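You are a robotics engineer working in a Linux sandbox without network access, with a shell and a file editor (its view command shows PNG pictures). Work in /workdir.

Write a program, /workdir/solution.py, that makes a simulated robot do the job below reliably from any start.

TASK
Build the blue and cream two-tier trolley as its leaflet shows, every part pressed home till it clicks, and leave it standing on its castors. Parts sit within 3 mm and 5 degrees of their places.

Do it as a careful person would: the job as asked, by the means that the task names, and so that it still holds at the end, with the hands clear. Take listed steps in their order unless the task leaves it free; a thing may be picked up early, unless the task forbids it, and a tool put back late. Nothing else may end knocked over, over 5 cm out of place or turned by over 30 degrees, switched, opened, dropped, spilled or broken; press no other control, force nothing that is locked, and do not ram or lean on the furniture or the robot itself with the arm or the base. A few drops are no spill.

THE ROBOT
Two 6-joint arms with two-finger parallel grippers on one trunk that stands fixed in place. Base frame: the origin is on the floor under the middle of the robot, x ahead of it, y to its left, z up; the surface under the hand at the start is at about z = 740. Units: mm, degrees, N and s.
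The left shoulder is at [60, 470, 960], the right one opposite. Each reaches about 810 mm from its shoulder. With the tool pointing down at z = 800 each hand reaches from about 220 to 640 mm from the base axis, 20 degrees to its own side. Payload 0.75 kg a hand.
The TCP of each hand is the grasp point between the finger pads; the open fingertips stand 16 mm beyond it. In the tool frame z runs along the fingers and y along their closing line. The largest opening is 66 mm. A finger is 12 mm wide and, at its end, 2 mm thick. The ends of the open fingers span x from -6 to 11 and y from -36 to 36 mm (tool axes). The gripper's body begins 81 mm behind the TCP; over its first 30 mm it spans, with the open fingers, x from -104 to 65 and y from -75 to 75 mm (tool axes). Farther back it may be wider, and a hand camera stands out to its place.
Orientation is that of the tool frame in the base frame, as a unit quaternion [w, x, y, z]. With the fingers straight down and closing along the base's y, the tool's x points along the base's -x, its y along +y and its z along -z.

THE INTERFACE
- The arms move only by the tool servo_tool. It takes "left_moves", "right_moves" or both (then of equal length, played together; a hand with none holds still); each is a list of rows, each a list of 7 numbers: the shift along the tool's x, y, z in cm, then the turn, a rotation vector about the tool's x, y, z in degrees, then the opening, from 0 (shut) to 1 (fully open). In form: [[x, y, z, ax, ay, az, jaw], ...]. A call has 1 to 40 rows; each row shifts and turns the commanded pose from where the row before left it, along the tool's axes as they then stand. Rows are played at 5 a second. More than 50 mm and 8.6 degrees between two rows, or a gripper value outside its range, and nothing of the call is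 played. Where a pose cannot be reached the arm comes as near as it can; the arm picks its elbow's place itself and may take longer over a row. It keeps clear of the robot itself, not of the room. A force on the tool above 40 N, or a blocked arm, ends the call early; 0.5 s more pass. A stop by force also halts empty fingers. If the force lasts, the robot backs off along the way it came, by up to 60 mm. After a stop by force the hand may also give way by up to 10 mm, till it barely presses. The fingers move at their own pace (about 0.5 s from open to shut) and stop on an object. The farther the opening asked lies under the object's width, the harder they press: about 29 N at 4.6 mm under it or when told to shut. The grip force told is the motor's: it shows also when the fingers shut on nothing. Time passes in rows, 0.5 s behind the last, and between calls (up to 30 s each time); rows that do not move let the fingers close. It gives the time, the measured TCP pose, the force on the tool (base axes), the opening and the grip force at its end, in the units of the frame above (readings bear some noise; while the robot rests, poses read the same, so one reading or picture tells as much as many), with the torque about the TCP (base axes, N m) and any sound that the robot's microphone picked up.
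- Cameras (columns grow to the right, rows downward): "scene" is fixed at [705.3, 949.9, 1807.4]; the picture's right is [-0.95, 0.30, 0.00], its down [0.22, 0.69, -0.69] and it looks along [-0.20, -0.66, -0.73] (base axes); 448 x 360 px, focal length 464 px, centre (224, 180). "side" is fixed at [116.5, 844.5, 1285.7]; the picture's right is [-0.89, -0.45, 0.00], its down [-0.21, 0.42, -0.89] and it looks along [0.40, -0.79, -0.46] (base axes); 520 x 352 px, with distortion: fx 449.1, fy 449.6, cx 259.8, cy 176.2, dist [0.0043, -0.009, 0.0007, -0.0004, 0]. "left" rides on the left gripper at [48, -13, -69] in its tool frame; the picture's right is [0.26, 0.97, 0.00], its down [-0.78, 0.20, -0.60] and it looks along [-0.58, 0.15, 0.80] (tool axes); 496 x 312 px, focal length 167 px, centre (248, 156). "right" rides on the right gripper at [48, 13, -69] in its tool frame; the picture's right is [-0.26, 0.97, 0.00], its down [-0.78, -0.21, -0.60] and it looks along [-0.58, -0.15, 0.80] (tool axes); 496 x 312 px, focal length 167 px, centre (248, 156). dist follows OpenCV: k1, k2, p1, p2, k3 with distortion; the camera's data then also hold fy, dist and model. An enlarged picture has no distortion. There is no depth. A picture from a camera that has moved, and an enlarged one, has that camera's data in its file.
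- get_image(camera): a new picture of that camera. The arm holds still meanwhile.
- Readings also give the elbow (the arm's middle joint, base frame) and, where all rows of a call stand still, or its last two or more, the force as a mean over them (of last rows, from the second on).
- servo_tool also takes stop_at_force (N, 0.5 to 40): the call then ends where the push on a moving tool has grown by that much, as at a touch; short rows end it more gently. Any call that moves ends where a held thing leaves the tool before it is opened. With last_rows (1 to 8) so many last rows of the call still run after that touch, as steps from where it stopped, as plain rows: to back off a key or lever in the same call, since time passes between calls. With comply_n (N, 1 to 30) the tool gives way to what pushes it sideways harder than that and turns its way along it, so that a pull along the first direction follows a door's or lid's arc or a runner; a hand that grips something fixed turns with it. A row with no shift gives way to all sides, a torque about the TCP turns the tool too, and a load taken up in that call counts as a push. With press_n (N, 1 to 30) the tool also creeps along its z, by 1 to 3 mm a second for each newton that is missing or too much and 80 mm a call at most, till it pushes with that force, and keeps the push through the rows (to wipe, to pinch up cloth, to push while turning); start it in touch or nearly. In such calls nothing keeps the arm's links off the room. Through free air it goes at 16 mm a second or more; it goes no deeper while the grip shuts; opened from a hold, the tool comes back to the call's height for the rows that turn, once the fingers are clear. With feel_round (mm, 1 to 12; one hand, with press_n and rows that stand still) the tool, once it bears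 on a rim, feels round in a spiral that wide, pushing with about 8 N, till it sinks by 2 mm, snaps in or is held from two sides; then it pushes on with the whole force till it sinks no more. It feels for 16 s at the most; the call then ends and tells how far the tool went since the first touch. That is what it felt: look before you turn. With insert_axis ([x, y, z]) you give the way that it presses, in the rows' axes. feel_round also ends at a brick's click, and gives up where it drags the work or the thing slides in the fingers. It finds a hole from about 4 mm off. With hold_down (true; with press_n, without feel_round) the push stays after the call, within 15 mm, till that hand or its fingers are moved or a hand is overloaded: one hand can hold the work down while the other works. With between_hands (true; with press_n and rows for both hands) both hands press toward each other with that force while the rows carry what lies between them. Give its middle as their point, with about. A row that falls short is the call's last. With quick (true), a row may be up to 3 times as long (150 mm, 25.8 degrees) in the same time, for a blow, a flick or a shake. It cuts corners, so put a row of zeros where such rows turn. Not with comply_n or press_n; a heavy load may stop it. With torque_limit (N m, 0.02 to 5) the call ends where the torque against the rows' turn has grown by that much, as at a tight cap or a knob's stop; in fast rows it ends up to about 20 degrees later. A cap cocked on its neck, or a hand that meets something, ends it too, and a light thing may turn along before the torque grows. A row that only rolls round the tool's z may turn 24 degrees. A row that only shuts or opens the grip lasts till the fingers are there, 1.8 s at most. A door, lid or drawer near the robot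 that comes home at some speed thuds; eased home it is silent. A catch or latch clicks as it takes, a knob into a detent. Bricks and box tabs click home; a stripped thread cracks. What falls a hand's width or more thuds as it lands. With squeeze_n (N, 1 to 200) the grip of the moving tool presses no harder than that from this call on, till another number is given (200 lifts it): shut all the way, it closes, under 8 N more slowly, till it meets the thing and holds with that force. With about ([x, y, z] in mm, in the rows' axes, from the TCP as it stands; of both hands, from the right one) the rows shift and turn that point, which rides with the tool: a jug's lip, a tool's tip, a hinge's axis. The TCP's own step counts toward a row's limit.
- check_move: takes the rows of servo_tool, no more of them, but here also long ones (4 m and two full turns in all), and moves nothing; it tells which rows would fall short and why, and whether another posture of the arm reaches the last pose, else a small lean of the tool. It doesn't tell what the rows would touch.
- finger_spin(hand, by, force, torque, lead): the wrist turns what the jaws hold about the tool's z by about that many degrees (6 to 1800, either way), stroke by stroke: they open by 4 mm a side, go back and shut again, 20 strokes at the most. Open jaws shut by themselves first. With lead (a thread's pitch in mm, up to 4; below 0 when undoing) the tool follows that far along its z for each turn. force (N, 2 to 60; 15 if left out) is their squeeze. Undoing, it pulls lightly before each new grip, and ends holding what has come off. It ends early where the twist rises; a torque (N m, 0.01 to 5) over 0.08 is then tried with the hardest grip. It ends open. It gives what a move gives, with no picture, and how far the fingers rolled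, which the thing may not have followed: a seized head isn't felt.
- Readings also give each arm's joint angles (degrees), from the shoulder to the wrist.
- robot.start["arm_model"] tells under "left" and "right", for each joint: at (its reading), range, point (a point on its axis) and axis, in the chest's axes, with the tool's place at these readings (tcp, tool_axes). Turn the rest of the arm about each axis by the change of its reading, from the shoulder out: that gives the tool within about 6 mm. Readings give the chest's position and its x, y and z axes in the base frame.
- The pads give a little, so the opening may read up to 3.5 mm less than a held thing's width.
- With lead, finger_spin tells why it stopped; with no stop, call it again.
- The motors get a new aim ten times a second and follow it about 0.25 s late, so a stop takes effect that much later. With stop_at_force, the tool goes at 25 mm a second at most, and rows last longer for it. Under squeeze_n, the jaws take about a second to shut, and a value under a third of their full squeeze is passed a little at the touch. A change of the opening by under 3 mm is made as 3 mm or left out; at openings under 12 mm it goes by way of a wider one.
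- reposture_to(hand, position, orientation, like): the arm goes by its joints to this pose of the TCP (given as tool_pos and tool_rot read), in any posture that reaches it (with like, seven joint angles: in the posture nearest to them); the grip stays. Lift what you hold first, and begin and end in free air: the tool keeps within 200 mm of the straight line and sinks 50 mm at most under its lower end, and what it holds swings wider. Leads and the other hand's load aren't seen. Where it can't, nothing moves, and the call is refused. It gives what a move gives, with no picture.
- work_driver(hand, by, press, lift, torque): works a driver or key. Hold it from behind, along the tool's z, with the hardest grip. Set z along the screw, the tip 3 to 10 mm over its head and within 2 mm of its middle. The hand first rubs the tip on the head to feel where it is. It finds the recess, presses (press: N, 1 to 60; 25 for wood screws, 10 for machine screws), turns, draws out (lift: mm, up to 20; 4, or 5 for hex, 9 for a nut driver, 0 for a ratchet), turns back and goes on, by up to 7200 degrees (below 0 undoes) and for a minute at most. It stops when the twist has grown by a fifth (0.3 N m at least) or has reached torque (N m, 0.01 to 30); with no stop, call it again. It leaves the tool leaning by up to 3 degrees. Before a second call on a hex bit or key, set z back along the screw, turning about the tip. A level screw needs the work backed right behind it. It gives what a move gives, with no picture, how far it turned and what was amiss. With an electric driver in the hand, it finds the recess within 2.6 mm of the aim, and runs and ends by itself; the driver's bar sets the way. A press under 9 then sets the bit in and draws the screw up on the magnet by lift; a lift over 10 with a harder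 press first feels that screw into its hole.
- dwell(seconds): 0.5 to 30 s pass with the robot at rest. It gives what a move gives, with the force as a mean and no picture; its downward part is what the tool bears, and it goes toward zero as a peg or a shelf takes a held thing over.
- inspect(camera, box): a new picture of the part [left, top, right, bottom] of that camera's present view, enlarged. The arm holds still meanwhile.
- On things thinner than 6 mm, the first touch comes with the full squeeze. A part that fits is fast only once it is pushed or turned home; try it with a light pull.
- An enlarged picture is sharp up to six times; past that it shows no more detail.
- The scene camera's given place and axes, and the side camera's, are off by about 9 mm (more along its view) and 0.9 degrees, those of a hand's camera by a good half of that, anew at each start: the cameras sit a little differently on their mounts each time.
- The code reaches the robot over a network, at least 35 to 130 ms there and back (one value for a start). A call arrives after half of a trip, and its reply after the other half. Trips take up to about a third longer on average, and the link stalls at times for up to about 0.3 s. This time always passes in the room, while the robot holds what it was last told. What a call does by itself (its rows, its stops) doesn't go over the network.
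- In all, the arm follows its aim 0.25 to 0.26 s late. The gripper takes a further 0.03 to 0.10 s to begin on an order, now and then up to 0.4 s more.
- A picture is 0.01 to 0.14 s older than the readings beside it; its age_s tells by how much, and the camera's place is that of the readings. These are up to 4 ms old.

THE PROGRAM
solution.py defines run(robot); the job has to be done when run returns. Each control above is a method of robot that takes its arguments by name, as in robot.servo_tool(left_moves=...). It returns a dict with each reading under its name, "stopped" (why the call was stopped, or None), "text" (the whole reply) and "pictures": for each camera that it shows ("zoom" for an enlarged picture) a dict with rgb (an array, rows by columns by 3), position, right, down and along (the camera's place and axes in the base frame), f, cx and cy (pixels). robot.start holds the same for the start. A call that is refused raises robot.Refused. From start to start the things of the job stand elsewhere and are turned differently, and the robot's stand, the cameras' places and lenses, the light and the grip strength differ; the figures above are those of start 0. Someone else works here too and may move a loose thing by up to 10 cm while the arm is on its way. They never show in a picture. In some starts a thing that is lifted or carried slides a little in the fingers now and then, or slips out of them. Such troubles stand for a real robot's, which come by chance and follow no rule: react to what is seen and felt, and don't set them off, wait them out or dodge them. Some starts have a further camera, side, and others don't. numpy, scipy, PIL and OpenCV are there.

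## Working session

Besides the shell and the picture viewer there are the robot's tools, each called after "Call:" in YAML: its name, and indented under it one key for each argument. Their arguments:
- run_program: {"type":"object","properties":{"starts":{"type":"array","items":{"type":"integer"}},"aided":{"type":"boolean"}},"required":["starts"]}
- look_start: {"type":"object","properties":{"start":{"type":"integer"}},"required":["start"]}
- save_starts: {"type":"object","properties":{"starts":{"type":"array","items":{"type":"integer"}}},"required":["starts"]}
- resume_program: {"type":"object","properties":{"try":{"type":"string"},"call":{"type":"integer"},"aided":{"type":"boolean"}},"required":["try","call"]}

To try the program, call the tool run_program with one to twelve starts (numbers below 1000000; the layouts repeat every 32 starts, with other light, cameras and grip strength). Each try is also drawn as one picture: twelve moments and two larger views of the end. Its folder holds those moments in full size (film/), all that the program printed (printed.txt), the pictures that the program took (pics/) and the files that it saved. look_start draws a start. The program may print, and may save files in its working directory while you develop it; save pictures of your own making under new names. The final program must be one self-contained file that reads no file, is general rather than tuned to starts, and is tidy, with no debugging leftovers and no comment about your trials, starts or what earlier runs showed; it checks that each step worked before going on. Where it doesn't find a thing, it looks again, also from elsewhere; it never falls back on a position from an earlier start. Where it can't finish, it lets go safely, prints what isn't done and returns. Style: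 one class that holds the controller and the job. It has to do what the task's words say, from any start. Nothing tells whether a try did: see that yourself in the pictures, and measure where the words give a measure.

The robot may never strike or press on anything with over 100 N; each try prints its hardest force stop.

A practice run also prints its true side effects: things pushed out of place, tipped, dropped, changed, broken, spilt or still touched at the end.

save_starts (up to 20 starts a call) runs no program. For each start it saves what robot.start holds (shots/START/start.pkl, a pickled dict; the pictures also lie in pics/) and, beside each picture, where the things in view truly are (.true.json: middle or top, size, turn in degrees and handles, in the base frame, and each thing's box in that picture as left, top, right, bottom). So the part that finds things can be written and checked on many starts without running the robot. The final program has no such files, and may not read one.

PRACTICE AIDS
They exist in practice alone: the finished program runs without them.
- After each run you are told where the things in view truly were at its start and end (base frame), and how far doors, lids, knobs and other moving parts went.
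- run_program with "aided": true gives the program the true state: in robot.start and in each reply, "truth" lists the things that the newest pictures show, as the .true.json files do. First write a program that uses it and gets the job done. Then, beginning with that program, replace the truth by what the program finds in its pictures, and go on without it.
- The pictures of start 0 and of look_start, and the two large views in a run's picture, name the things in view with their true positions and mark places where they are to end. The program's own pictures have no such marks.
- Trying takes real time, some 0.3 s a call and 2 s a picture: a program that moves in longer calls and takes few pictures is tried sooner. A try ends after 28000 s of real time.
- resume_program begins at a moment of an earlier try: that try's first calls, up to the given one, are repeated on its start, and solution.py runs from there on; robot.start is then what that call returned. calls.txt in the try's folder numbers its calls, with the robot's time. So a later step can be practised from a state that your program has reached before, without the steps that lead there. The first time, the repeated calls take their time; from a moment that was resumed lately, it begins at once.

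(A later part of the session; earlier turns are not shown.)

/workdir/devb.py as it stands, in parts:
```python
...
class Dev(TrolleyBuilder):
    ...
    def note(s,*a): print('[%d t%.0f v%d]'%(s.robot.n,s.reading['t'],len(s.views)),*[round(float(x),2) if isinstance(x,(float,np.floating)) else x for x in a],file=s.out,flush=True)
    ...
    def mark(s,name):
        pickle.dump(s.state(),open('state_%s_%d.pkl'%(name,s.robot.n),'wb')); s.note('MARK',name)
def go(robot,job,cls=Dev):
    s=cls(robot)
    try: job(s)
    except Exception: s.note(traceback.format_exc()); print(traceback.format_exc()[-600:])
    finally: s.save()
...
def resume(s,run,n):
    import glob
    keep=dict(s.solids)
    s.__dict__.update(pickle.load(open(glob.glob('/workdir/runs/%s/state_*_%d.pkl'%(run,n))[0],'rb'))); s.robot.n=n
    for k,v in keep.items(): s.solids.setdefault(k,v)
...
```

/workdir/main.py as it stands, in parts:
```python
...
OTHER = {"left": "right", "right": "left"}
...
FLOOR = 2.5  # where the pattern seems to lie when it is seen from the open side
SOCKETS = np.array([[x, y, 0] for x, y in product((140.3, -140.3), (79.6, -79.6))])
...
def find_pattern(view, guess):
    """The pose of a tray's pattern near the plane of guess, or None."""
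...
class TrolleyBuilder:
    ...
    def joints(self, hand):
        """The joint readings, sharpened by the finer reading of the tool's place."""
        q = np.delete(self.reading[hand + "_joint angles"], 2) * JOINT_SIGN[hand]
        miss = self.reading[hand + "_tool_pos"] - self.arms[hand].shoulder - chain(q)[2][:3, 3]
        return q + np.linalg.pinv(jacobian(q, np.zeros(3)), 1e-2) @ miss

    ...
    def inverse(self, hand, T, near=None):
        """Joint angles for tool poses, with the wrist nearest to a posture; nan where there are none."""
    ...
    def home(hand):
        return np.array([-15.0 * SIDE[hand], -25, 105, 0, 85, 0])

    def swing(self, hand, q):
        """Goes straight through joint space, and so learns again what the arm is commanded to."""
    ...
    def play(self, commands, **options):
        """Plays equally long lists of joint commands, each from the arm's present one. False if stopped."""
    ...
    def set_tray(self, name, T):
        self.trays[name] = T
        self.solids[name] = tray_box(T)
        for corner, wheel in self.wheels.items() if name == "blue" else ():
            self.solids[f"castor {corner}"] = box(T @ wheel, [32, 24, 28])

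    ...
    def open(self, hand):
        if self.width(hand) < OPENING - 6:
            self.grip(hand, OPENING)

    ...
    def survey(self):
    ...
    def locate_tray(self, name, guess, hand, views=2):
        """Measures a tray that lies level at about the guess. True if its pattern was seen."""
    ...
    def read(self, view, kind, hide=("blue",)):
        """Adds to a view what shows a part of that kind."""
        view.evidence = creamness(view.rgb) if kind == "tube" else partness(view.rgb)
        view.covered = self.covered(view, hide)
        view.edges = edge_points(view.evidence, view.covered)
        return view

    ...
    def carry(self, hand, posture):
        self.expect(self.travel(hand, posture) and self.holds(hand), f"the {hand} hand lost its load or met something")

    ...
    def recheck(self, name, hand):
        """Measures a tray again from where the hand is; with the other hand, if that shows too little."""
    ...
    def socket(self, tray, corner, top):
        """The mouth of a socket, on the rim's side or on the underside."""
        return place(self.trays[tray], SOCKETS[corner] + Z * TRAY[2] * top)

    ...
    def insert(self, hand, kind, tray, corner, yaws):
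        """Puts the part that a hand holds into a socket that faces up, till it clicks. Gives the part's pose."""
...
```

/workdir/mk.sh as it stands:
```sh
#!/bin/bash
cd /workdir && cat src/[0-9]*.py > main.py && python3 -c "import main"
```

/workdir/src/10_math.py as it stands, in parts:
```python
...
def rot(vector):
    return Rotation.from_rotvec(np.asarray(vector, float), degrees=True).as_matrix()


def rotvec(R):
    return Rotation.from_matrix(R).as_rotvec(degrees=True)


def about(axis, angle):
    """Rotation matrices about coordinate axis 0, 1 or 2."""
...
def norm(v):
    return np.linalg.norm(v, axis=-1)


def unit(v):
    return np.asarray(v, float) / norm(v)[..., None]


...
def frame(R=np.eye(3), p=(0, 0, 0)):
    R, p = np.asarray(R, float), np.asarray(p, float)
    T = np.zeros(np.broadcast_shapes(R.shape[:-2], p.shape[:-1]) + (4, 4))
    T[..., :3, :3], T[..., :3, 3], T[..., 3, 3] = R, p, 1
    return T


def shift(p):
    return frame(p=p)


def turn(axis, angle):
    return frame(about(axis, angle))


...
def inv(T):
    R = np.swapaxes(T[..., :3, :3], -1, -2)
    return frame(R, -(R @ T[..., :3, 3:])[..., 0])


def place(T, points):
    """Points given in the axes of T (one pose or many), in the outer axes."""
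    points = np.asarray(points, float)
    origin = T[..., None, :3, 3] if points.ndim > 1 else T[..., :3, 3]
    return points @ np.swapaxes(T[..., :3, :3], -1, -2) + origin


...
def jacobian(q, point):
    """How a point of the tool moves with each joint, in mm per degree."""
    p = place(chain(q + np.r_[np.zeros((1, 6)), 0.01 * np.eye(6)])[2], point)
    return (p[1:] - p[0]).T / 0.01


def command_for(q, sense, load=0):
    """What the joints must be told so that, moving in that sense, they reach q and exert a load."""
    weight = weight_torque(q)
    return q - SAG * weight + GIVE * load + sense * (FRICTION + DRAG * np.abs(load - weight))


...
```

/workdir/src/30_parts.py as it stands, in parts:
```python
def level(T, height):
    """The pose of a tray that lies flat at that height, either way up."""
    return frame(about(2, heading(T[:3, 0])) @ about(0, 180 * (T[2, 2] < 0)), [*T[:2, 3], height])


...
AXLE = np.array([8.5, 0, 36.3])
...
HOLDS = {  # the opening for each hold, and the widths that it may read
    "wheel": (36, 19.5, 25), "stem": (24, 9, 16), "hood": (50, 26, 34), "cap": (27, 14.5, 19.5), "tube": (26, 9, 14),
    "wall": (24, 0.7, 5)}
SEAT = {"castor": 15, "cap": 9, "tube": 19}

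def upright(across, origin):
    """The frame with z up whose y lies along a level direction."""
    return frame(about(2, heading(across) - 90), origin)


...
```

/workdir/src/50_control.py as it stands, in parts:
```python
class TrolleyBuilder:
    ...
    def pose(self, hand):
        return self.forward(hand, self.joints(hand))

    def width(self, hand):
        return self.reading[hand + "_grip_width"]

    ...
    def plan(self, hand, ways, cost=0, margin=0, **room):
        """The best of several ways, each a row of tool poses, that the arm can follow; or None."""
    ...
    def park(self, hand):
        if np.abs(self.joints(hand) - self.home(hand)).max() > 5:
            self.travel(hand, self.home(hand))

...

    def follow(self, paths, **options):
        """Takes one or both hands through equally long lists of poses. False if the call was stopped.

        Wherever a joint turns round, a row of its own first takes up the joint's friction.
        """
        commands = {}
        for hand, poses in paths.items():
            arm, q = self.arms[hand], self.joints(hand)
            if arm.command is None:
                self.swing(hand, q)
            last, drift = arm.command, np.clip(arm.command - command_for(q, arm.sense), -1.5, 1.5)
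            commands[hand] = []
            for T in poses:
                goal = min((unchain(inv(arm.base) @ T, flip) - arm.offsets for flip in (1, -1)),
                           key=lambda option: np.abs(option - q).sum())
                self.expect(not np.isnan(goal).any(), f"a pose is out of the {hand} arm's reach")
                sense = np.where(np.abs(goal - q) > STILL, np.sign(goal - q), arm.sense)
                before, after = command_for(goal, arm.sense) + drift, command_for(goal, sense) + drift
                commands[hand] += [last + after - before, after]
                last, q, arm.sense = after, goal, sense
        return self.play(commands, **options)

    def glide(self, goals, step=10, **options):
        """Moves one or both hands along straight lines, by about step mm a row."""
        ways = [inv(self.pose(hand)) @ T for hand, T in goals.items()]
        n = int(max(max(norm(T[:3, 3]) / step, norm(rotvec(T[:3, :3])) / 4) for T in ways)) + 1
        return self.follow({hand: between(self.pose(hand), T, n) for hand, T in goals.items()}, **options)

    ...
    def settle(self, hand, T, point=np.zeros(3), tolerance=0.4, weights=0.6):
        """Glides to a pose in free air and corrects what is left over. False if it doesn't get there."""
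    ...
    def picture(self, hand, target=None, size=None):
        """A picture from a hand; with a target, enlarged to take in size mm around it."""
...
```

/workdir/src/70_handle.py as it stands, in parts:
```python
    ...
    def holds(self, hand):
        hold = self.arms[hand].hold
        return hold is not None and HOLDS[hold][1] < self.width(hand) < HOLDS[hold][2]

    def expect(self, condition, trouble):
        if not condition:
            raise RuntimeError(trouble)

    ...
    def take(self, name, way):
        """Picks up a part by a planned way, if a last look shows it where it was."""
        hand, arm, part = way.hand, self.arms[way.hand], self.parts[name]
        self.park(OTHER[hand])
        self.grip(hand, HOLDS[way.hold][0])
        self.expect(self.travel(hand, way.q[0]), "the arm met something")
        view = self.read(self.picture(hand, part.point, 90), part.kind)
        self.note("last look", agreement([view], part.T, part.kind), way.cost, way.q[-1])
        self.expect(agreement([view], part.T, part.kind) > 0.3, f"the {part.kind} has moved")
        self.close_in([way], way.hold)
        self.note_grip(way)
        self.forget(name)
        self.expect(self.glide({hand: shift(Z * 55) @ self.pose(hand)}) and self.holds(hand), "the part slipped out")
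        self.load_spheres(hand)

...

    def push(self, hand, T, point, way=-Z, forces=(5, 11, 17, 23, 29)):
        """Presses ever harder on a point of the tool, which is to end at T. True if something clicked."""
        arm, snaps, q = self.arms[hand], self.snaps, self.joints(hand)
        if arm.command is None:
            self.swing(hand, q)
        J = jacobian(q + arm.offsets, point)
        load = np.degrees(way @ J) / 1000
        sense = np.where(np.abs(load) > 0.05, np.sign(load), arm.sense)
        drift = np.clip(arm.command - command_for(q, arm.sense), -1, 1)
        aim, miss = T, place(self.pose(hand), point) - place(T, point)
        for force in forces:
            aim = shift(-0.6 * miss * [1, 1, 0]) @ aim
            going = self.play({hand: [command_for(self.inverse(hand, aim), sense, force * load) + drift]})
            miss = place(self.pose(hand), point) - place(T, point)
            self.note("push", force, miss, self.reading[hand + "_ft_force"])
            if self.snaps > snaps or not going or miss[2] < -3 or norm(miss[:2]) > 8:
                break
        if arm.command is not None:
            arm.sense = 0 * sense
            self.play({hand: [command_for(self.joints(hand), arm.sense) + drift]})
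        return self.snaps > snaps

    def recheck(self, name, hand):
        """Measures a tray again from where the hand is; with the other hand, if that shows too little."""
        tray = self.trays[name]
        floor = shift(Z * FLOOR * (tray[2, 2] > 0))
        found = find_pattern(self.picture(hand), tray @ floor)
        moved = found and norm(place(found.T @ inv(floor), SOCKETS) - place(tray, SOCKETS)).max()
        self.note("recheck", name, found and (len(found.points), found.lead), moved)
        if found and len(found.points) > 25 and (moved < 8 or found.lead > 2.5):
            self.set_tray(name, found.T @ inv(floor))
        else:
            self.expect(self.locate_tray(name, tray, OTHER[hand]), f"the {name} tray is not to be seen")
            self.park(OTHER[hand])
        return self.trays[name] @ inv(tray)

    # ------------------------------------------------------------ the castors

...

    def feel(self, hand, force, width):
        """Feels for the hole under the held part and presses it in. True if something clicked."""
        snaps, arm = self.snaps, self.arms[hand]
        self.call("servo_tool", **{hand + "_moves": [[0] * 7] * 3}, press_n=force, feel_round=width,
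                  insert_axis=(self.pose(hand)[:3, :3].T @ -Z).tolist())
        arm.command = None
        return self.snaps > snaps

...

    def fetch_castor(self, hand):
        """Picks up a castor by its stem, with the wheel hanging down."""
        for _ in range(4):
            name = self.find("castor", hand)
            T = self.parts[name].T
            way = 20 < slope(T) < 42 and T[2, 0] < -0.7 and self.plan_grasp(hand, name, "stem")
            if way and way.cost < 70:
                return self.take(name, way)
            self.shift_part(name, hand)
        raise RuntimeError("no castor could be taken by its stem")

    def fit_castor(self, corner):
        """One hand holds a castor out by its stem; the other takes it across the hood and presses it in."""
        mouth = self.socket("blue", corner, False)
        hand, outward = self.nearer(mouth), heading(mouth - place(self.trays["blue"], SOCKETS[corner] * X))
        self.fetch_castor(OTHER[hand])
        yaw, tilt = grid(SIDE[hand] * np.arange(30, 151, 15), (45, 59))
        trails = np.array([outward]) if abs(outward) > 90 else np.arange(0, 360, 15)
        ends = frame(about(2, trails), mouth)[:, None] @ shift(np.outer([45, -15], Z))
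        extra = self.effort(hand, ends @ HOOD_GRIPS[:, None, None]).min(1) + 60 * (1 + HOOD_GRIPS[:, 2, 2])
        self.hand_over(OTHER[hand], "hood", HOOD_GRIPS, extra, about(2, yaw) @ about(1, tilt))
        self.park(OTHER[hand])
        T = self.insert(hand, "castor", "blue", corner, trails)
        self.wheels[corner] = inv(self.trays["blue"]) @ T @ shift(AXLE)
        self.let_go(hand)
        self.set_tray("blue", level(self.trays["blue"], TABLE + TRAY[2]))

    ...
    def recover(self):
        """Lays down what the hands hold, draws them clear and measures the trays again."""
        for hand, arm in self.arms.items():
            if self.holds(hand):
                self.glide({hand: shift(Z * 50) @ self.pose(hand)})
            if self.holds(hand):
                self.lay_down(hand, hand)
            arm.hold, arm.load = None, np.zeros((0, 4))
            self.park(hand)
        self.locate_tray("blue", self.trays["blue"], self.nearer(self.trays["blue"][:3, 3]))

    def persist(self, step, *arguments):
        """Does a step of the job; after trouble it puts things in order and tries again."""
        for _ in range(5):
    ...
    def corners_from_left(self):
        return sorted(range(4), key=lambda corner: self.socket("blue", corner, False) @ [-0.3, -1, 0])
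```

Call:
run_program:
  starts: [0,1,4]

```text
start 0: the program ran to its end; ended at 734 s after 490 calls; force stops 0; side effects: none; picture: runs/038_start0/film.png
truly, at the start (base frame, mm): blue trolley tray middle [500.0, 10.0, 757.0], turned -90.0 degrees; blue castor middle [653.0, 357.0, 749.0], turned -80.0 degrees; blue castor middle [557.0, 454.0, 749.0], turned -161.0 degrees; blue castor middle [470.0, 187.0, 749.0], turned -168.0 degrees; blue castor middle [366.0, 138.0, 749.0], turned -135.0 degrees; cream tube middle [520.0, 388.0, 762.0], turned -90.0 degrees; cream tube middle [520.0, 343.0, 762.0], turned -90.0 degrees; cream tube middle [520.0, 298.0, 762.0], turned -90.0 degrees; cream tube middle [520.0, 253.0, 762.0], turned -90.0 degrees; cream trolley tray middle [480.0, -361.0, 757.0], turned -6.0 degrees; blue end cap middle [575.0, 190.0, 749.0], turned 80.0 degrees; blue end cap middle [374.0, 17.0, 749.0], turned -43.0 degrees; blue end cap middle [395.0, -175.0, 749.0], turned 48.0 degrees; blue end cap middle [269.0, -2.0, 749.0], turned 119.0 degrees; fourth blue castor swivel middle [382.0, 154.0, 755.0], turned to 0.3 degrees (shut 0.0, open 360.0); fourth blue castor wheel middle [386.0, 158.0, 756.0], turned to -2.8 degrees (shut 0.0, open 360.0)
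truly, at the end (base frame, mm): blue trolley tray middle [497.0, 2.0, 757.0], turned -88.0 degrees; blue castor middle [423.0, -141.0, 768.0], turned 9.0 degrees; blue castor middle [582.0, -136.0, 768.0], turned 140.0 degrees; blue castor middle [413.0, 139.0, 768.0], turned -3.0 degrees; blue castor middle [572.0, 144.0, 768.0], turned 12.0 degrees; cream tube middle [520.0, 388.0, 762.0], turned -90.0 degrees; cream tube middle [520.0, 343.0, 762.0], turned -90.0 degrees; cream tube middle [520.0, 298.0, 762.0], turned -90.0 degrees; cream tube middle [520.0, 253.0, 762.0], turned -90.0 degrees; cream trolley tray middle [480.0, -361.0, 757.0], turned -6.0 degrees; blue end cap middle [575.0, 190.0, 749.0], turned 80.0 degrees; blue end cap middle [374.0, 17.0, 749.0], turned -43.0 degrees; blue end cap middle [395.0, -175.0, 749.0], turned 48.0 degrees; blue end cap middle [269.0, -2.0, 749.0], turned 119.0 degrees; first blue castor wheel middle [414.0, -141.0, 796.0], turned to -11.6 degrees (shut 0.0, open 360.0); first blue castor swivel middle [416.0, -141.0, 790.0], turned to -6.6 degrees (shut 0.0, open 360.0)
truly, parts that move: fourth blue castor swivel turns from 0 (shut) to 360 (open) degrees: 0.3 at the start, -2.7 to 28.1 on the way, 17.9 at the end; fourth blue castor wheel turns from 0 (shut) to 360 (open) degrees: -2.8 at the start, -22.1 to 116.1 on the way, 111.6 at the end; third blue castor swivel turns from 0 (shut) to 360 (open) degrees: 0.3 at the start, 0.3 to 4.7 on the way, 4.7 at the end; third blue castor wheel turns from 0 (shut) to 360 (open) degrees: -1.9 at the start, -80.8 to -1.3 on the way, -14.7 at the end; second blue castor swivel turns from 0 (shut) to 360 (open) degrees: 0.3 at the start, -7.6 to 0.8 on the way, -4.3 at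 the end; second blue castor wheel turns from 0 (shut) to 360 (open) degrees: -1.9 at the start, -1.9 to -1.9 on the way, -1.9 at the end; first blue castor wheel turns from 0 (shut) to 360 (open) degrees: -3.5 at the start, -82.2 to -2.7 on the way, -11.6 at the end; first blue castor swivel turns from 0 (shut) to 360 (open) degrees: 0 at the start, -8.9 to 0.1 on the way, -6.6 at the end
Trouble: a castor didn't click.

start 1: the program ran to its end; ended at 521 s after 364 calls; force stops 0; side effects: none; picture: runs/038_start1/film.png
truly, at the start (base frame, mm): blue trolley tray middle [500.0, 60.0, 757.0], turned -90.0 degrees; blue castor middle [392.0, 41.0, 748.0], turned 101.0 degrees; blue castor middle [374.0, 124.0, 749.0], turned 84.0 degrees; blue castor middle [413.0, 280.0, 749.0], turned -38.0 degrees; blue castor middle [421.0, 445.0, 749.0], turned 81.0 degrees; cream tube middle [612.0, 452.0, 762.0], turned -92.0 degrees; cream tube middle [610.0, 407.0, 762.0], turned -92.0 degrees; cream tube middle [608.0, 362.0, 762.0], turned -92.0 degrees; cream tube middle [607.0, 317.0, 762.0], turned -92.0 degrees; cream trolley tray middle [454.0, -360.0, 757.0], turned -89.0 degrees; blue end cap middle [286.0, 284.0, 749.0], turned -118.0 degrees; blue end cap middle [383.0, 221.0, 749.0], turned 78.0 degrees; blue end cap middle [374.0, -39.0, 749.0], turned -48.0 degrees; blue end cap middle [592.0, 247.0, 749.0], turned 62.0 degrees; first blue castor wheel middle [377.0, 17.0, 756.0], turned to 2.9 degrees (shut 0.0, open 360.0); first blue castor swivel middle [380.0, 22.0, 754.0], turned to 1.4 degrees (shut 0.0, open 360.0)
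truly, at the end (base frame, mm): 
truly, parts that move: first blue castor wheel turns from 0 (shut) to 360 (open) degrees: 2.9 at the start, 2.9 to 133.3 on the way, 132.6 at the end; first blue castor swivel turns from 0 (shut) to 360 (open) degrees: 1.4 at the start, 1 to 4.7 on the way, 1.1 at the end; second blue castor wheel turns from 0 (shut) to 360 (open) degrees: 1.1 at the start, -79.5 to 45 on the way, 44.1 at the end; second blue castor swivel turns from 0 (shut) to 360 (open) degrees: 1.4 at the start, -0.9 to 2.3 on the way, -0.9 at the end; third blue castor wheel turns from 0 (shut) to 360 (open) degrees: -1.4 at the start, -1.4 to -0.9 on the way, -0.9 at the end; third blue castor swivel turns from 0 (shut) to 360 (open) degrees: 0 at the start, -7 to 0 on the way, -2 at the end; fourth blue castor wheel turns from 0 (shut) to 360 (open) degrees: -2.8 at the start, -3.6 to -2.7 on the way, -3.6 at the end; fourth blue castor swivel turns from 0 (shut) to 360 (open) degrees: 0.3 at the start, -4.1 to 0.8 on the way, -4.1 at the end

start 4: the program ran to its end; ended at 585 s after 402 calls; force stops 0; side effects: trolley castor1 is still touched; trolley castor1 swivel is still touched; picture: runs/038_start4/film.png
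truly, at the start (base frame, mm): blue trolley tray middle [550.0, 60.0, 757.0], turned -90.0 degrees; blue castor middle [390.0, 528.0, 749.0], turned 162.0 degrees; blue castor middle [522.0, 520.0, 749.0], turned -163.0 degrees; blue castor middle [374.0, 175.0, 749.0], turned -168.0 degrees; blue castor middle [667.0, 135.0, 749.0], turned 180.0 degrees; cream tube middle [565.0, 437.0, 762.0], turned -82.0 degrees; cream tube middle [571.0, 393.0, 762.0], turned -82.0 degrees; cream tube middle [577.0, 348.0, 762.0], turned -82.0 degrees; cream tube middle [583.0, 303.0, 762.0], turned -82.0 degrees; cream trolley tray middle [503.0, -370.0, 757.0], turned -112.0 degrees; blue end cap middle [656.0, 239.0, 749.0], turned -97.0 degrees; blue end cap middle [469.0, -156.0, 749.0], turned -70.0 degrees; blue end cap middle [390.0, -142.0, 749.0], turned -101.0 degrees; blue end cap middle [422.0, 7.0, 749.0], turned -105.0 degrees; cap strip middle [370.0, 20.0, 747.0], turned -90.0 degrees; third blue castor swivel middle [395.0, 180.0, 755.0], turned to 0.3 degrees (shut 0.0, open 360.0)
truly, at the end (base frame, mm): blue trolley tray middle [561.0, 57.0, 757.0], turned -95.0 degrees; blue castor middle [493.0, 203.0, 768.0], turned 5.0 degrees; blue castor middle [629.0, -89.0, 769.0], turned 90.0 degrees; blue castor middle [651.0, 190.0, 768.0], turned -62.0 degrees; blue castor middle [667.0, 135.0, 749.0], turned 180.0 degrees; cream tube middle [565.0, 437.0, 762.0], turned -82.0 degrees; cream tube middle [571.0, 393.0, 762.0], turned -82.0 degrees; cream tube middle [577.0, 348.0, 762.0], turned -82.0 degrees; cream tube middle [583.0, 303.0, 762.0], turned -82.0 degrees; cream trolley tray middle [503.0, -370.0, 757.0], turned -112.0 degrees; blue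 end cap middle [656.0, 239.0, 749.0], turned -97.0 degrees; blue end cap middle [469.0, -156.0, 749.0], turned -70.0 degrees; blue end cap middle [390.0, -142.0, 749.0], turned -101.0 degrees; blue end cap middle [422.0, 7.0, 749.0], turned -105.0 degrees; second blue castor swivel middle [632.0, -94.0, 790.0], turned to 10.6 degrees (shut 0.0, open 360.0); second blue castor wheel middle [633.0, -96.0, 796.0], turned to -3.4 degrees (shut 0.0, open 360.0)
truly, parts that move: third blue castor swivel turns from 0 (shut) to 360 (open) degrees: 0.3 at the start, -75.7 to 4.9 on the way, -74.9 at the end; third blue castor wheel turns from 0 (shut) to 360 (open) degrees: -1.9 at the start, -80.7 to 23.9 on the way, 18.7 at the end; fourth blue castor swivel turns from 0 (shut) to 360 (open) degrees: -0 at the start, -0 to -0 on the way, -0 at the end; first blue castor wheel turns from 0 (shut) to 360 (open) degrees: -3.5 at the start, -84.6 to 18.9 on the way, -5.5 at the end; second blue castor wheel turns from 0 (shut) to 360 (open) degrees: -1.9 at the start, -3.4 to -1.9 on the way, -3.4 at the end; fourth blue castor wheel turns from 0 (shut) to 360 (open) degrees: -6.5 at the start, -6.5 to -6.5 on the way, -6.5 at the end; first blue castor swivel turns from 0 (shut) to 360 (open) degrees: 0 at the start, -7.7 to 3.2 on the way, -7.1 at the end; second blue castor swivel turns from 0 (shut) to 360 (open) degrees: 0.3 at the start, 0.3 to 11.2 on the way, 10.6 at the end
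Trouble: the castor met something.
  r = _umath_linalg.det(a, signature=signature)
rm/_rotation.pyx", line 1159, in scipy.spatial.transform._rotation.Rotation.from_matrix
    u, s, vh = gufunc(a, signature=signature)
               ~~~~~~^^^^^^^^^^^^^^^^^^^^^^^^
    raise LinAlgError("SVD did not converge")
numpy.linalg.LinAlgError: SVD did not converge
```

```bash
cd /workdir; for n in 0 1 4; do echo == $n; grep -E "TROUBLE|felt|lay|Error|MARK|real|push" runs/038_start$n/notes.txt | cut -c1-120; done
```

```text
== 0
[106 t116 v33] MARK survey
[149 t198 v38] felt False [ 21.31   3.44 -38.28] 30.7
[151 t200 v38] push 5 [ -8.95   8.35 -13.71] [-8.7, 3.9, 1.2]
[158 t217 v39] felt False [ 11.63  -8.16 -15.4 ] 30.7
[160 t219 v39] push 5 [-2.92  1.12 -0.31] [-4.5, 1.9, 7.7]
[161 t220 v39] push 11 [-3.6   1.32 -0.33] [-5.2, 3.1, 12.7]
[162 t221 v39] push 17 [-3.06  1.16 -1.  ] [-2.3, -0.4, 17.6]
[163 t222 v39] push 23 [-2.71  0.74 -1.77] [-3.8, -0.7, 23.4]
[164 t224 v39] push 29 [-4.6   0.73 -6.04] [-7.6, 1.7, 28.5]
[171 t240 v40] felt False [  9.69  -5.23 -21.33] 29.6
[173 t242 v40] push 5 [-4.99  3.6  -6.37] [-6.7, 3.5, 4.9]
[175 t247 v40] TROUBLE a castor didn't click
[176 t249 v40] lay [297. 140. 740.] 260.0 -46.63 [-58.62  36.7   94.6    8.99  64.4   31.12]
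[211 t296 v46] lay [297. 140. 740.] 100.0 -3.64 [-52.56  29.34 110.25  -2.44  43.59  23.76]
[262 t377 v51] felt True [  0.73  -8.92 -17.47] 29.8
[265 t381 v51] MARK castor
[287 t409 v55] lay [317. 130. 740.] 80.0 9.8 [ -50.25   32.05  105.07   -1.99   46.4  -134.25]
[337 t489 v62] felt True [  0.32  -2.64 -17.04] 29.1
[340 t493 v62] MARK castor
[383 t569 v67] felt False [13.52  9.   -0.81] 30.0
[394 t587 v68] felt True [ 12.76   4.53 -15.44] 29.9
[397 t591 v68] MARK castor
[420 t622 v72] lay [297. 140. 740.] 100.0 -46.12 [-52.89  29.9  109.11  -2.02  44.77  23.11]
[483 t725 v79] felt False [ -5.43  13.48 -13.43] 29.8
[485 t727 v79] push 5 [1.85 0.62 1.35] [2.8, 0.6, 11.6]
[486 t728 v79] push 11 [1.73 0.48 1.31] [4.7, 3.7, 12.8]
[487 t730 v79] push 17 [ 1.54 -0.02  0.52] [7.4, 5.9, 15.7]
[490 t734 v79] MARK castor
[490 t734 v79] real 314 s cpu 18 s
== 1
[108 t120 v33] MARK survey
[127 t147 v37] lay [ 327. -150.  740.] 280.0 -56.87 [ 46.27  30.7  107.76   3.42  43.12 130.57]
[179 t233 v42] felt True [  5.47  -6.39 -16.55] 29.6
[182 t237 v42] MARK castor
[205 t265 v46] lay [ 287. -150.  740.] 260.0 18.68 [-63.7   60.87  58.35 -52.48  31.97  76.43]
[261 t358 v53] felt True [ 11.3   -8.3  -16.01] 28.8
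[264 t363 v53] MARK castor
[307 t435 v58] felt True [ 11.06   6.29 -15.67] 30.2
[310 t439 v58] MARK castor
[361 t517 v65] felt True [  5.17   4.76 -15.4 ] 29.0
[364 t521 v65] MARK castor
[364 t521 v65] real 205 s cpu 15 s
== 4
[113 t131 v34] MARK survey
[134 t159 v38] lay [ 335. -120.  740.] 300.0 27.26 [-65.89  60.38  53.24   3.55  34.48  -6.63]
[183 t232 v43] TROUBLE the castor met something
[184 t235 v43] lay [385. 190. 740.] 220.0 -49.03 [-48.85  33.5  101.44  19.93  44.82  78.6 ]
[218 t281 v49] lay [ 345. -140.  740.] 280.0 39.71 [ -61.16   56.08   65.28  -24.52   25.93 -141.07]
[264 t358 v54] felt True [ 11.53  -7.47 -16.5 ] 30.0
[267 t362 v54] MARK castor
[284 t383 v58] lay [ 335. -120.  740.] 300.0 40.58 [-65.88  60.76  52.35   3.4   35.29  -6.47]
[346 t489 v65] felt False [ 10.35   6.72 -14.1 ] 28.9
[348 t491 v65] push 5 [ 1.57 -0.95  1.24] [5.2, -3.9, 9.8]
[349 t492 v65] push 11 [ 1.38 -0.64  0.75] [5.6, -4.2, 11.8]
[350 t494 v65] push 17 [ 0.53 -0.22 -0.35] [4.1, -2.7, 14.7]
[353 t498 v65] MARK castor
[399 t582 v70] felt False [  2.66   1.23 -17.32] 29.6
[401 t584 v70] push 5 [-2.44 -3.49 -1.6 ] [-8.5, -7.3, 6.3]
[402 t585 v70] push 11 [-2.5  -3.5  -2.43] [-7.9, -6.3, 12.4]
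    done = self.push(hand, shift((place(self.pose(hand), tip) - seat[:3, 3]) * [1, 1, 0] - Z * SEAT[kind]) @ seat @ inv(
  File "/workdir/main.py", line 1409, in push
    going = self.play({hand: [command_for(self.inverse(hand, aim), sense, force * load) + drift]})
  File "/workdir/main.py", line 762, in play
    raise LinAlgError("SVD did not converge")
numpy.linalg.LinAlgError: SVD did not converge
[402 t585 v70] real 244 s cpu 16 s
```

```bash
cd /workdir; python3 - <<'E'
p='src/50_control.py'; s=open(p).read()
s=s.replace('''    def follow(self, paths, **options):
        """Takes one or both hands through equally long lists of poses. False if the call was stopped.

        Wherever a joint turns round, a row of its own first takes up the joint's friction.
        """''','''    def follow(self, paths, forces=None, point=None, **options):
        """Takes one or both hands through equally long lists of poses. False if the call was stopped.

        With forces, a point of the tool exerts one of them at each pose. Wherever a joint turns
        round, a row of its own first takes up the joint's friction.
        """''')
s=s.replace('''            last, drift = arm.command, np.clip(arm.command - command_for(q, arm.sense), -1.5, 1.5)
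            commands[hand] = []
            for T in poses:''','''            last, drift = arm.command, np.clip(arm.command - command_for(q, arm.sense), -1.5, 1.5)
            commands[hand] = []
            for i, T in enumerate(poses):''')
s=s.replace('''                before, after = command_for(goal, arm.sense) + drift, command_for(goal, sense) + drift
''','''                load = 0 if forces is None else torques(goal + arm.offsets, point, forces[i])
                before, after = command_for(goal, arm.sense, load) + drift, command_for(goal, sense, load) + drift
''')
open(p,'w').write(s)
p='src/10_math.py'; s=open(p).read()
s=s.replace('''def command_for(''','''def torques(q, point, force):
    """What the joints must add, in N m, for a point of the tool to exert a force."""
    return np.degrees(force @ jacobian(q, point)) / 1000


def command_for(''')
open(p,'w').write(s)
E
./mk.sh; cat > solution.py <<'E'
import sys; sys.path.insert(0,'/workdir')
from devb import *
HOOK=np.array([[-4,9,16,0],[-4,4,16,0],[-4,1,16,1],[-4,-.5,16,3],[-1,-1,16,4],[2,-1.5,16,4],[5,-2,16,4],[7,-2,16,4],[7,-2.5,12,4],[6,-3,8,4],[5,-4,4,4],[4,-5,0,4],[3,-7,0,4]])
def job(s):
    resume(s,'036_start13',140)
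    s.park('left')
    hand='right'; arm=s.arms[hand]
    c=sorted(range(4),key=lambda c:norm(s.socket('blue',c,False)-arm.shoulder))[1]
    mouth=s.socket('blue',c,False); u=unit((arm.shoulder-mouth)*[1,1,0]); v=np.cross(Z,u)
    yaw=np.arange(0,360,15.)
    moves=frame(rot(np.outer(HOOK[:,2],v)),np.outer(HOOK[:,0],u)+np.outer(HOOK[:,1],Z))
    ways=shift(mouth)@np.r_[[shift(Z*35)@moves[0]],moves]@turn(2,yaw)[:,None]@inv(arm.inside)
    way=s.plan(hand,ways,opening=20,load=np.zeros((0,4)),margin=-1)
    s.note('insert',yaw[way.index],way.cost,way.q[-1],way.poses[-1][:3,2])
    s.carry(hand,way.q[0])
    tip=arm.inside[:3,3]
    for off in ((0,0),(0,3),(0,-3),(-4,0),(3,0),(0,4.5),(0,-4.5),(-3,3),(2,-3)):
        s.recheck('blue',hand); now=s.socket('blue',c,False)
        poses=shift(now-mouth+off[0]*u+off[1]*v)@way.poses
        s.settle(hand,poses[1],tip,.8)
        s.follow({hand:poses[2:]},np.outer(HOOK[1:,3],-Z),tip)
        d=place(s.pose(hand),tip)-now
        s.note('end',off,np.array([d@u,d@v,d[2]]),rotvec(s.pose(hand)[:3,:3]@poses[-1][:3,:3].T),s.reading[hand+'_ft_force'],s.width(hand))
        s.picture(hand,mouth,60)
        if s.snaps: break
        arm.command=None
        s.glide({hand:shift([0,0,25])@s.pose(hand)},4)
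        s.glide({hand:poses[0]})
def run(robot): go(robot,job)
E
```

```text
(no output)
```

Call:
resume_program:
  try: "036_start13"
  call: 30

```text
start 13: the program ran to its end; ended at 38 s after 2 calls; force stops 0; side effects: none; picture: runs/039_start13/film.png
truly, at the start (base frame, mm): blue trolley tray middle [450.0, 10.0, 757.0], turned -90.0 degrees; blue castor middle [496.0, 458.0, 749.0], turned 63.0 degrees; blue castor middle [334.0, -38.0, 752.0], turned 37.0 degrees; blue castor middle [335.0, 145.0, 749.0], turned -123.0 degrees; blue castor middle [374.0, 290.0, 749.0], turned -78.0 degrees; cream tube middle [516.0, 397.0, 762.0], turned -82.0 degrees; cream tube middle [522.0, 352.0, 762.0], turned -82.0 degrees; cream tube middle [528.0, 308.0, 762.0], turned -82.0 degrees; cream tube middle [535.0, 263.0, 762.0], turned -82.0 degrees; cream trolley tray middle [420.0, -331.0, 757.0], turned 7.0 degrees; blue end cap middle [343.0, -119.0, 749.0], turned 108.0 degrees; blue end cap middle [329.0, -165.0, 749.0], turned 62.0 degrees; blue end cap middle [560.0, -166.0, 749.0], turned 4.0 degrees; blue end cap middle [486.0, 197.0, 749.0], turned 51.0 degrees; second blue castor wheel middle [343.0, -65.0, 752.0], turned to -3.4 degrees (shut 0.0, open 360.0); second blue castor swivel middle [341.0, -59.0, 752.0], turned to -0.9 degrees (shut 0.0, open 360.0)
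truly, at the end (base frame, mm): blue trolley tray middle [450.0, 10.0, 757.0], turned -90.0 degrees; blue castor middle [496.0, 458.0, 749.0], turned 63.0 degrees; blue castor middle [334.0, -38.0, 752.0], turned 37.0 degrees; blue castor middle [335.0, 145.0, 749.0], turned -123.0 degrees; blue castor middle [374.0, 290.0, 749.0], turned -78.0 degrees; cream tube middle [516.0, 397.0, 762.0], turned -82.0 degrees; cream tube middle [522.0, 352.0, 762.0], turned -82.0 degrees; cream tube middle [528.0, 308.0, 762.0], turned -82.0 degrees; cream tube middle [535.0, 263.0, 762.0], turned -82.0 degrees; cream trolley tray middle [420.0, -331.0, 757.0], turned 7.0 degrees; blue end cap middle [343.0, -119.0, 749.0], turned 108.0 degrees; blue end cap middle [329.0, -165.0, 749.0], turned 62.0 degrees; blue end cap middle [560.0, -166.0, 749.0], turned 4.0 degrees; blue end cap middle [486.0, 197.0, 749.0], turned 51.0 degrees; second blue castor wheel middle [343.0, -65.0, 752.0], turned to -3.4 degrees (shut 0.0, open 360.0); second blue castor swivel middle [341.0, -59.0, 752.0], turned to -0.9 degrees (shut 0.0, open 360.0)
truly, parts that move: second blue castor wheel turns from 0 (shut) to 360 (open) degrees: -3.4 at the start, -3.4 to -3.4 on the way, -3.4 at the end; second blue castor swivel turns from 0 (shut) to 360 (open) degrees: -0.9 at the start, -0.9 to -0.9 on the way, -0.9 at the end; third blue castor swivel turns from 0 (shut) to 360 (open) degrees: 0.3 at the start, 0.3 to 0.3 on the way, 0.3 at the end; third blue castor wheel turns from 0 (shut) to 360 (open) degrees: -1.9 at the start, -1.9 to -1.9 on the way, -1.9 at the end
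nt call last):
  File "/workdir/devb.py", line 33, in go
    try: job(s)
         ~~~^^^
  File "solution.py", line 15, in job
    s.carry(hand,way.q[0])
    ~~~~~~~^^^^^^^^^^^^^^^
  File "/workdir/main.py", line 1272, in carry
    self.expect(self.travel(hand, posture) and self.holds(hand), f"the {hand} hand lost its load or met something")
    ~~~~~~~~~~~^^^^^^^^^^^^^^^^^^^^^^^^^^^^^^^^^^^^^^^^^^^^^^^^^^^^^^^^^^^^^^^^^^^^^^^^^^^^^^^^^^^^^^^^^^^^^^^^^^^^
  File "/workdir/main.py", line 1269, in expect
    raise RuntimeError(trouble)
RuntimeError: the right hand lost its load or met something
```

```bash
cd /workdir; tail -32 runs/039_start13/notes.txt | cut -c1-200; sed -n '108,112p;138,142p' runs/036_start13/calls.txt | cut -c1-100
```

```text
[141 t36 v0] insert 210.0 8.43 [35.63 53.37 53.29  0.95 72.08 88.43] [ 0.   -0.01 -1.  ]
[142 t38 v0] Traceback (most recent call last):
  File "/workdir/devb.py", line 33, in go
    try: job(s)
         ~~~^^^
  File "solution.py", line 15, in job
    s.carry(hand,way.q[0])
    ~~~~~~~^^^^^^^^^^^^^^^
  File "/workdir/main.py", line 1272, in carry
    self.expect(self.travel(hand, posture) and self.holds(hand), f"the {hand} hand lost its load or met something")
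    ~~~~~~~~~~~^^^^^^^^^^^^^^^^^^^^^^^^^^^^^^^^^^^^^^^^^^^^^^^^^^^^^^^^^^^^^^^^^^^^^^^^^^^^^^^^^^^^^^^^^^^^^^^^^^^^
  File "/workdir/main.py", line 1269, in expect
    raise RuntimeError(trouble)
RuntimeError: the right hand lost its load or met something

[142 t38 v0] real 1 s cpu 0 s
108 125.0 s dwell
109 125.1 s get_image
110 127.3 s reposture_to
111 129.2 s reposture_to
112 130.3 s dwell
138 168.1 s servo_tool
139 169.1 s servo_tool
140 172.1 s servo_tool
141 174.1 s reposture_to
142 175.2 s dwell
```

Call:
resume_program:
  try: "036_start13"
  call: 140

```text
start 13: the program ran to its end; ended at 449 s after 186 calls; force stops 0; side effects: trolley castor3 swivel is still touched; picture: runs/040_start13/film.png
truly, at the start (base frame, mm): blue trolley tray middle [450.0, 10.0, 757.0], turned -90.0 degrees; blue castor middle [496.0, 458.0, 749.0], turned 63.0 degrees; blue castor middle [334.0, -38.0, 752.0], turned 37.0 degrees; blue castor middle [335.0, 145.0, 749.0], turned -123.0 degrees; blue castor middle [374.0, 290.0, 749.0], turned -78.0 degrees; cream tube middle [516.0, 397.0, 762.0], turned -82.0 degrees; cream tube middle [522.0, 352.0, 762.0], turned -82.0 degrees; cream tube middle [528.0, 308.0, 762.0], turned -82.0 degrees; cream tube middle [535.0, 263.0, 762.0], turned -82.0 degrees; cream trolley tray middle [420.0, -331.0, 757.0], turned 7.0 degrees; blue end cap middle [343.0, -119.0, 749.0], turned 108.0 degrees; blue end cap middle [329.0, -165.0, 749.0], turned 62.0 degrees; blue end cap middle [560.0, -166.0, 749.0], turned 4.0 degrees; blue end cap middle [486.0, 197.0, 749.0], turned 51.0 degrees; second blue castor wheel middle [343.0, -65.0, 752.0], turned to -3.4 degrees (shut 0.0, open 360.0); second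 blue castor swivel middle [341.0, -59.0, 752.0], turned to -0.9 degrees (shut 0.0, open 360.0)
truly, at the end (base frame, mm): blue trolley tray middle [435.0, 1.0, 757.0], turned -97.0 degrees; blue castor middle [496.0, 458.0, 749.0], turned 63.0 degrees; blue castor middle [318.0, -35.0, 752.0], turned 22.0 degrees; blue castor middle [501.0, -145.0, 826.0], turned 9.0 degrees; cream tube middle [516.0, 397.0, 762.0], turned -82.0 degrees; cream tube middle [522.0, 352.0, 762.0], turned -82.0 degrees; cream tube middle [528.0, 308.0, 762.0], turned -82.0 degrees; cream tube middle [535.0, 263.0, 762.0], turned -82.0 degrees; cream trolley tray middle [420.0, -331.0, 757.0], turned 7.0 degrees; blue end cap middle [318.0, -98.0, 749.0], turned -98.0 degrees; blue end cap middle [329.0, -165.0, 749.0], turned 62.0 degrees; blue end cap middle [560.0, -166.0, 749.0], turned 4.0 degrees; blue end cap middle [486.0, 197.0, 749.0], turned 51.0 degrees; fourth blue castor wheel middle [489.0, -154.0, 851.0], turned to -2.3 degrees (shut 0.0, open 360.0); fourth blue castor swivel middle [492.0, -152.0, 846.0], turned to 21.3 degrees (shut 0.0, open 360.0); second blue castor wheel middle [321.0, -64.0, 752.0], turned to -13.9 degrees (shut 0.0, open 360.0)
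truly, parts that move: second blue castor wheel turns from 0 (shut) to 360 (open) degrees: -3.4 at the start, -13.9 to -3.4 on the way, -13.9 at the end; second blue castor swivel turns from 0 (shut) to 360 (open) degrees: -0.9 at the start, -0.9 to -0.9 on the way, -0.9 at the end; fourth blue castor wheel turns from 0 (shut) to 360 (open) degrees: -2.8 at the start, -2.8 to -2.3 on the way, -2.3 at the end; fourth blue castor swivel turns from 0 (shut) to 360 (open) degrees: 0.3 at the start, 0.3 to 21.5 on the way, 21.3 at the end
```

```bash
cd /workdir; tail -32 runs/040_start13/notes.txt | cut -c1-200
```

```text
[168 t213 v6] tray blue 123 [445.52   5.52 774.05] [-0.  0. -1.] 88.82
[171 t217 v7] tray blue 92 [445.7    5.69 774.24] [-0. -0. -1.] 88.87
[179 t232 v7] end (0, 3) [  5.92   2.87 -11.32] [-0.34  0.55 -0.43] [-9.2, -7.6, 0.3] 29.4
[186 t241 v9] recheck blue None None
[189 t244 v10] tray blue 123 [444.77   3.06 774.05] [-0.  0. -1.] 88.14
[192 t248 v11] tray blue 90 [444.73   3.33 774.29] [-0. -0. -1.] 88.06
[200 t263 v11] end (0, -3) [  6.85  -1.24 -11.04] [-0.4   0.82  0.18] [-9.0, -6.6, 0.7] 29.4
[207 t271 v13] recheck blue None None
[210 t275 v14] tray blue 120 [441.66   3.08 773.88] [-0.  0. -1.] 87.04
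[213 t278 v15] tray blue 94 [441.41   3.21 774.42] [-0. -0. -1.] 87.05
[220 t293 v15] end (-4, 0) [  3.41   2.39 -12.11] [-0.46  0.54  0.1 ] [-8.5, -6.7, 0.9] 29.4
[227 t301 v17] recheck blue None None
[230 t304 v18] tray blue 122 [442.     1.85 774.12] [-0. -0. -1.] 87.05
[233 t308 v19] tray blue 94 [441.91   2.33 774.23] [ 0.  0. -1.] 87.07
[241 t324 v19] end (3, 0) [  9.28   1.52 -11.99] [-0.62  0.28 -0.48] [-7.4, -5.2, 1.2] 29.4
[248 t332 v21] recheck blue None None
[251 t335 v22] tray blue 121 [438.83  -0.72 774.08] [-0. -0. -1.] 85.6
[254 t339 v23] tray blue 93 [438.8   -0.4  774.38] [ 0. -0. -1.] 85.6
[262 t355 v23] end (0, 4.5) [  5.24   5.59 -12.34] [-0.48  0.12 -0.46] [-8.9, -5.7, 0.7] 29.4
[269 t363 v25] recheck blue None None
[272 t366 v26] tray blue 125 [439.84  -5.   774.24] [-0.  0. -1.] 85.15
[275 t370 v27] tray blue 91 [439.74  -5.08 774.16] [ 0. -0. -1.] 85.13
[283 t385 v27] end (0, -4.5) [  4.57  -2.68 -11.16] [-0.14  0.27  0.17] [-7.9, -5.7, 0.8] 29.4
[290 t393 v29] recheck blue None None
[293 t396 v30] tray blue 122 [437.18  -2.42 774.03] [-0.  0. -1.] 84.5
[296 t400 v31] tray blue 91 [437.04  -2.39 774.26] [-0. -0. -1.] 84.5
[304 t416 v31] end (-3, 3) [  2.63   3.09 -11.27] [-0.45  0.37 -0.55] [-8.7, -6.4, 0.6] 29.4
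[311 t424 v33] recheck blue None None
[314 t427 v34] tray blue 124 [437.24  -4.49 774.  ] [-0.  0. -1.] 84.25
[317 t431 v35] tray blue 94 [437.36  -4.25 774.17] [-0. -0. -1.] 84.37
[321 t442 v35] end (2, -3) [  7.28  -4.26 -10.99] [-0.27  0.45  0.29] [-7.0, -5.9, 0.4] 29.4
[326 t448 v36] real 146 s cpu 2 s
```

```bash
cd /workdir; grep "end (0, 0)" runs/040_start13/notes.txt; python3 - <<'E'
p='src/70_handle.py'; s=open(p).read()
a=s.index('    def push('); b=s.index('    def recheck')
s=s[:a]+'''    def push(self, hand, T, point, steps=PUSHES):
        """Presses ever harder down on a point of the tool, which is to end at T. True if something clicked."""
        arm, snaps, q = self.arms[hand], self.snaps, self.joints(hand)
        self.swing(hand, q)
        load = torques(q + arm.offsets, point, -Z)
        sense, goal = np.clip(load / 0.08, -1, 1), place(T, point)
        aim = goal
        for force, *lean in steps:
            posture = self.inverse(hand, frame(rot([*lean, 0]) @ T[:3, :3], aim) @ shift(-point))
            if np.isnan(posture).any() or arm.command is None:
                break
            self.play({hand: [command_for(posture, sense, force * load)]})
            miss = place(self.pose(hand), point) - goal
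            aim = aim - 0.6 * miss * [1, 1, 0]
            self.note("push", force, lean, miss, self.reading[hand + "_ft_force"])
            if self.snaps > snaps or miss[2] < -7 or norm(miss[:2]) > 10:
                break
        self.swing(hand, self.joints(hand))
        return self.snaps > snaps

'''+s[b:]
a=s.index('    def feel('); b=s.index('    def fetch_castor')
s=s[:a]+'''    def hook_ways(self, hand, mouth, depth, yaws):
        """For each yaw, the poses of a part on its way into a socket, from above it to home."""
        toward = unit((self.arms[hand].shoulder - mouth) * [1, 1, 0])
        along, up, lean, _ = np.r_[[[-4, 40, 16, 0]], HOOK, [[0, -depth, 0, 0]]].T
        moves = frame(rot(np.outer(lean, np.cross(Z, toward))), mouth + np.outer(along, toward) + np.outer(up, Z))
        return moves @ turn(2, yaws)[:, None]

    def insert(self, hand, kind, tray, corner, yaws):
        """Hooks the leaning part's low edge into a socket that faces up, rights the part and presses it home."""
        arm, top = self.arms[hand], self.trays[tray][2, 2] > 0
        mouth, tip = self.socket(tray, corner, top), arm.inside[:3, 3]
        ways = self.hook_ways(hand, mouth, SEAT[kind], yaws) @ inv(arm.inside)
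        way = self.plan(hand, ways[:, [0, 1, 8, -1]], opening=HOLDS[arm.hold][0], load=np.zeros((0, 4)), margin=-2)
        self.expect(way, f"a {kind}'s socket can't be reached")
        self.note("insert", corner, yaws[way.index], way.cost, way.q[-1])
        self.carry(hand, way.q[0])
        for attempt in range(3):
            if attempt:
                self.recheck(tray, hand)
            now = self.socket(tray, corner, top)
            poses = shift(now - mouth) @ ways[way.index]
            self.expect(self.settle(hand, poses[1], tip, 1) and self.holds(hand), f"the {kind} met something")
            snaps = self.snaps
            self.follow({hand: poses[2:-1]}, np.outer(HOOK[1:, 3], -Z), tip)
            gone = place(self.pose(hand), tip) - now
            self.note("hooked", gone, self.width(hand))
            if self.snaps > snaps or gone[2] < -4.5 and self.push(hand, shift(gone * [1, 1, 0]) @ poses[-1], tip):
                return self.pose(hand) @ arm.inside
            self.swing(hand, self.joints(hand))
            self.glide({hand: shift(Z * (now[2] + 25 - place(self.pose(hand), tip)[2])) @ self.pose(hand)}, 5)
            self.glide({hand: poses[0]})
        raise RuntimeError(f"a {kind} didn't click")

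'''+s[b:]
s=s.replace('''        ends = frame(about(2, trails), mouth)[:, None] @ shift(np.outer([45, -15], Z))
''','''        ends = self.hook_ways(hand, mouth, SEAT["castor"], trails)[:, [0, -1]]
''')
s=s.replace('''        self.park(OTHER[hand])
        T = self.insert(hand, "castor", "blue", corner, trails)
        self.wheels[corner] = inv(self.trays["blue"]) @ T @ shift(AXLE)
''','''        self.park(hand)
        self.recheck("blue", OTHER[hand], True)
        T = self.insert(hand, "castor", "blue", corner, trails)
        self.wheels[corner] = frame(self.trays["blue"][:3, :3].T @ T[:3, :3], SOCKETS[corner] + Z * SEAT["castor"]) @ shift(AXLE)
''')
a=s.index('    def recheck'); b=s.index('    # ------------------------------------------------------------ the castors')
s=s[:a]+'''    def recheck(self, name, hand, move=False):
        """Measures a tray again from where the hand is; from elsewhere, if that shows too little."""
        tray = self.trays[name]
        floor = shift(Z * FLOOR * (tray[2, 2] > 0))
        found = not move and find_pattern(self.picture(hand), tray @ floor)
        moved = found and norm(place(found.T @ inv(floor), SOCKETS) - place(tray, SOCKETS)).max()
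        self.note("recheck", name, found and (len(found.points), found.lead), moved)
        if found and len(found.points) > 25 and (moved < 8 or found.lead > 2.5):
            self.set_tray(name, level(found.T, tray[2, 3]))
        else:
            looker = hand if move else OTHER[hand]
            self.expect(self.locate_tray(name, tray, looker, 1), f"the {name} tray is not to be seen")
            self.park(looker)

'''+s[b:]
open(p,'w').write(s)
p='src/30_parts.py'; s=open(p).read()
s=s.replace('''

def upright(''','''HOOK = np.array([  # a peg's way into a socket: toward the shoulder, up, its lean, and the force
    [-4, 9, 16, 0], [-4, 4, 16, 0], [-4, 1, 16, 1], [-4, -0.5, 16, 3], [-1, -1, 16, 4], [2, -1.5, 16, 4],
    [5, -2, 16, 4], [7, -2, 16, 4], [7, -2.5, 12, 4], [6, -3, 8, 4], [5, -4, 4, 4], [4, -5, 0, 4], [3, -7, 0, 4]])
PUSHES = ((9, 0, 0), (16, 0, 0), (22, 0, 0), (27, 0, 0), (25, 4, 0), (25, 0, 4), (25, -4, 0), (25, 0, -4), (31, 0, 0))


def upright(''',1)
open(p,'w').write(s)
E
./mk.sh; cat > solution.py <<'E'
import sys; sys.path.insert(0,'/workdir')
from devb import *
def job(s):
    s.survey(); s.mark('survey')
    for c in s.corners_from_left():
        s.persist(s.fit_castor,c)
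        s.mark('castor')
def run(robot): go(robot,job)
E
cat > rep.sh <<'E'
#!/bin/bash
# rep.sh RUN [regex] [width]
for d in /workdir/runs/$1_start*; do echo "== $(basename $d)"; grep -E "${2:-TROUBLE|Error|real}" $d/notes.txt | cut -c1-${3:-110}; done
E
chmod +x rep.sh
```

```text
[158 t202 v3] end (0, 0) [  5.42   0.93 -11.52] [-0.28  0.43  0.13] [-9.5, -6.5, 0.6] 29.4
```

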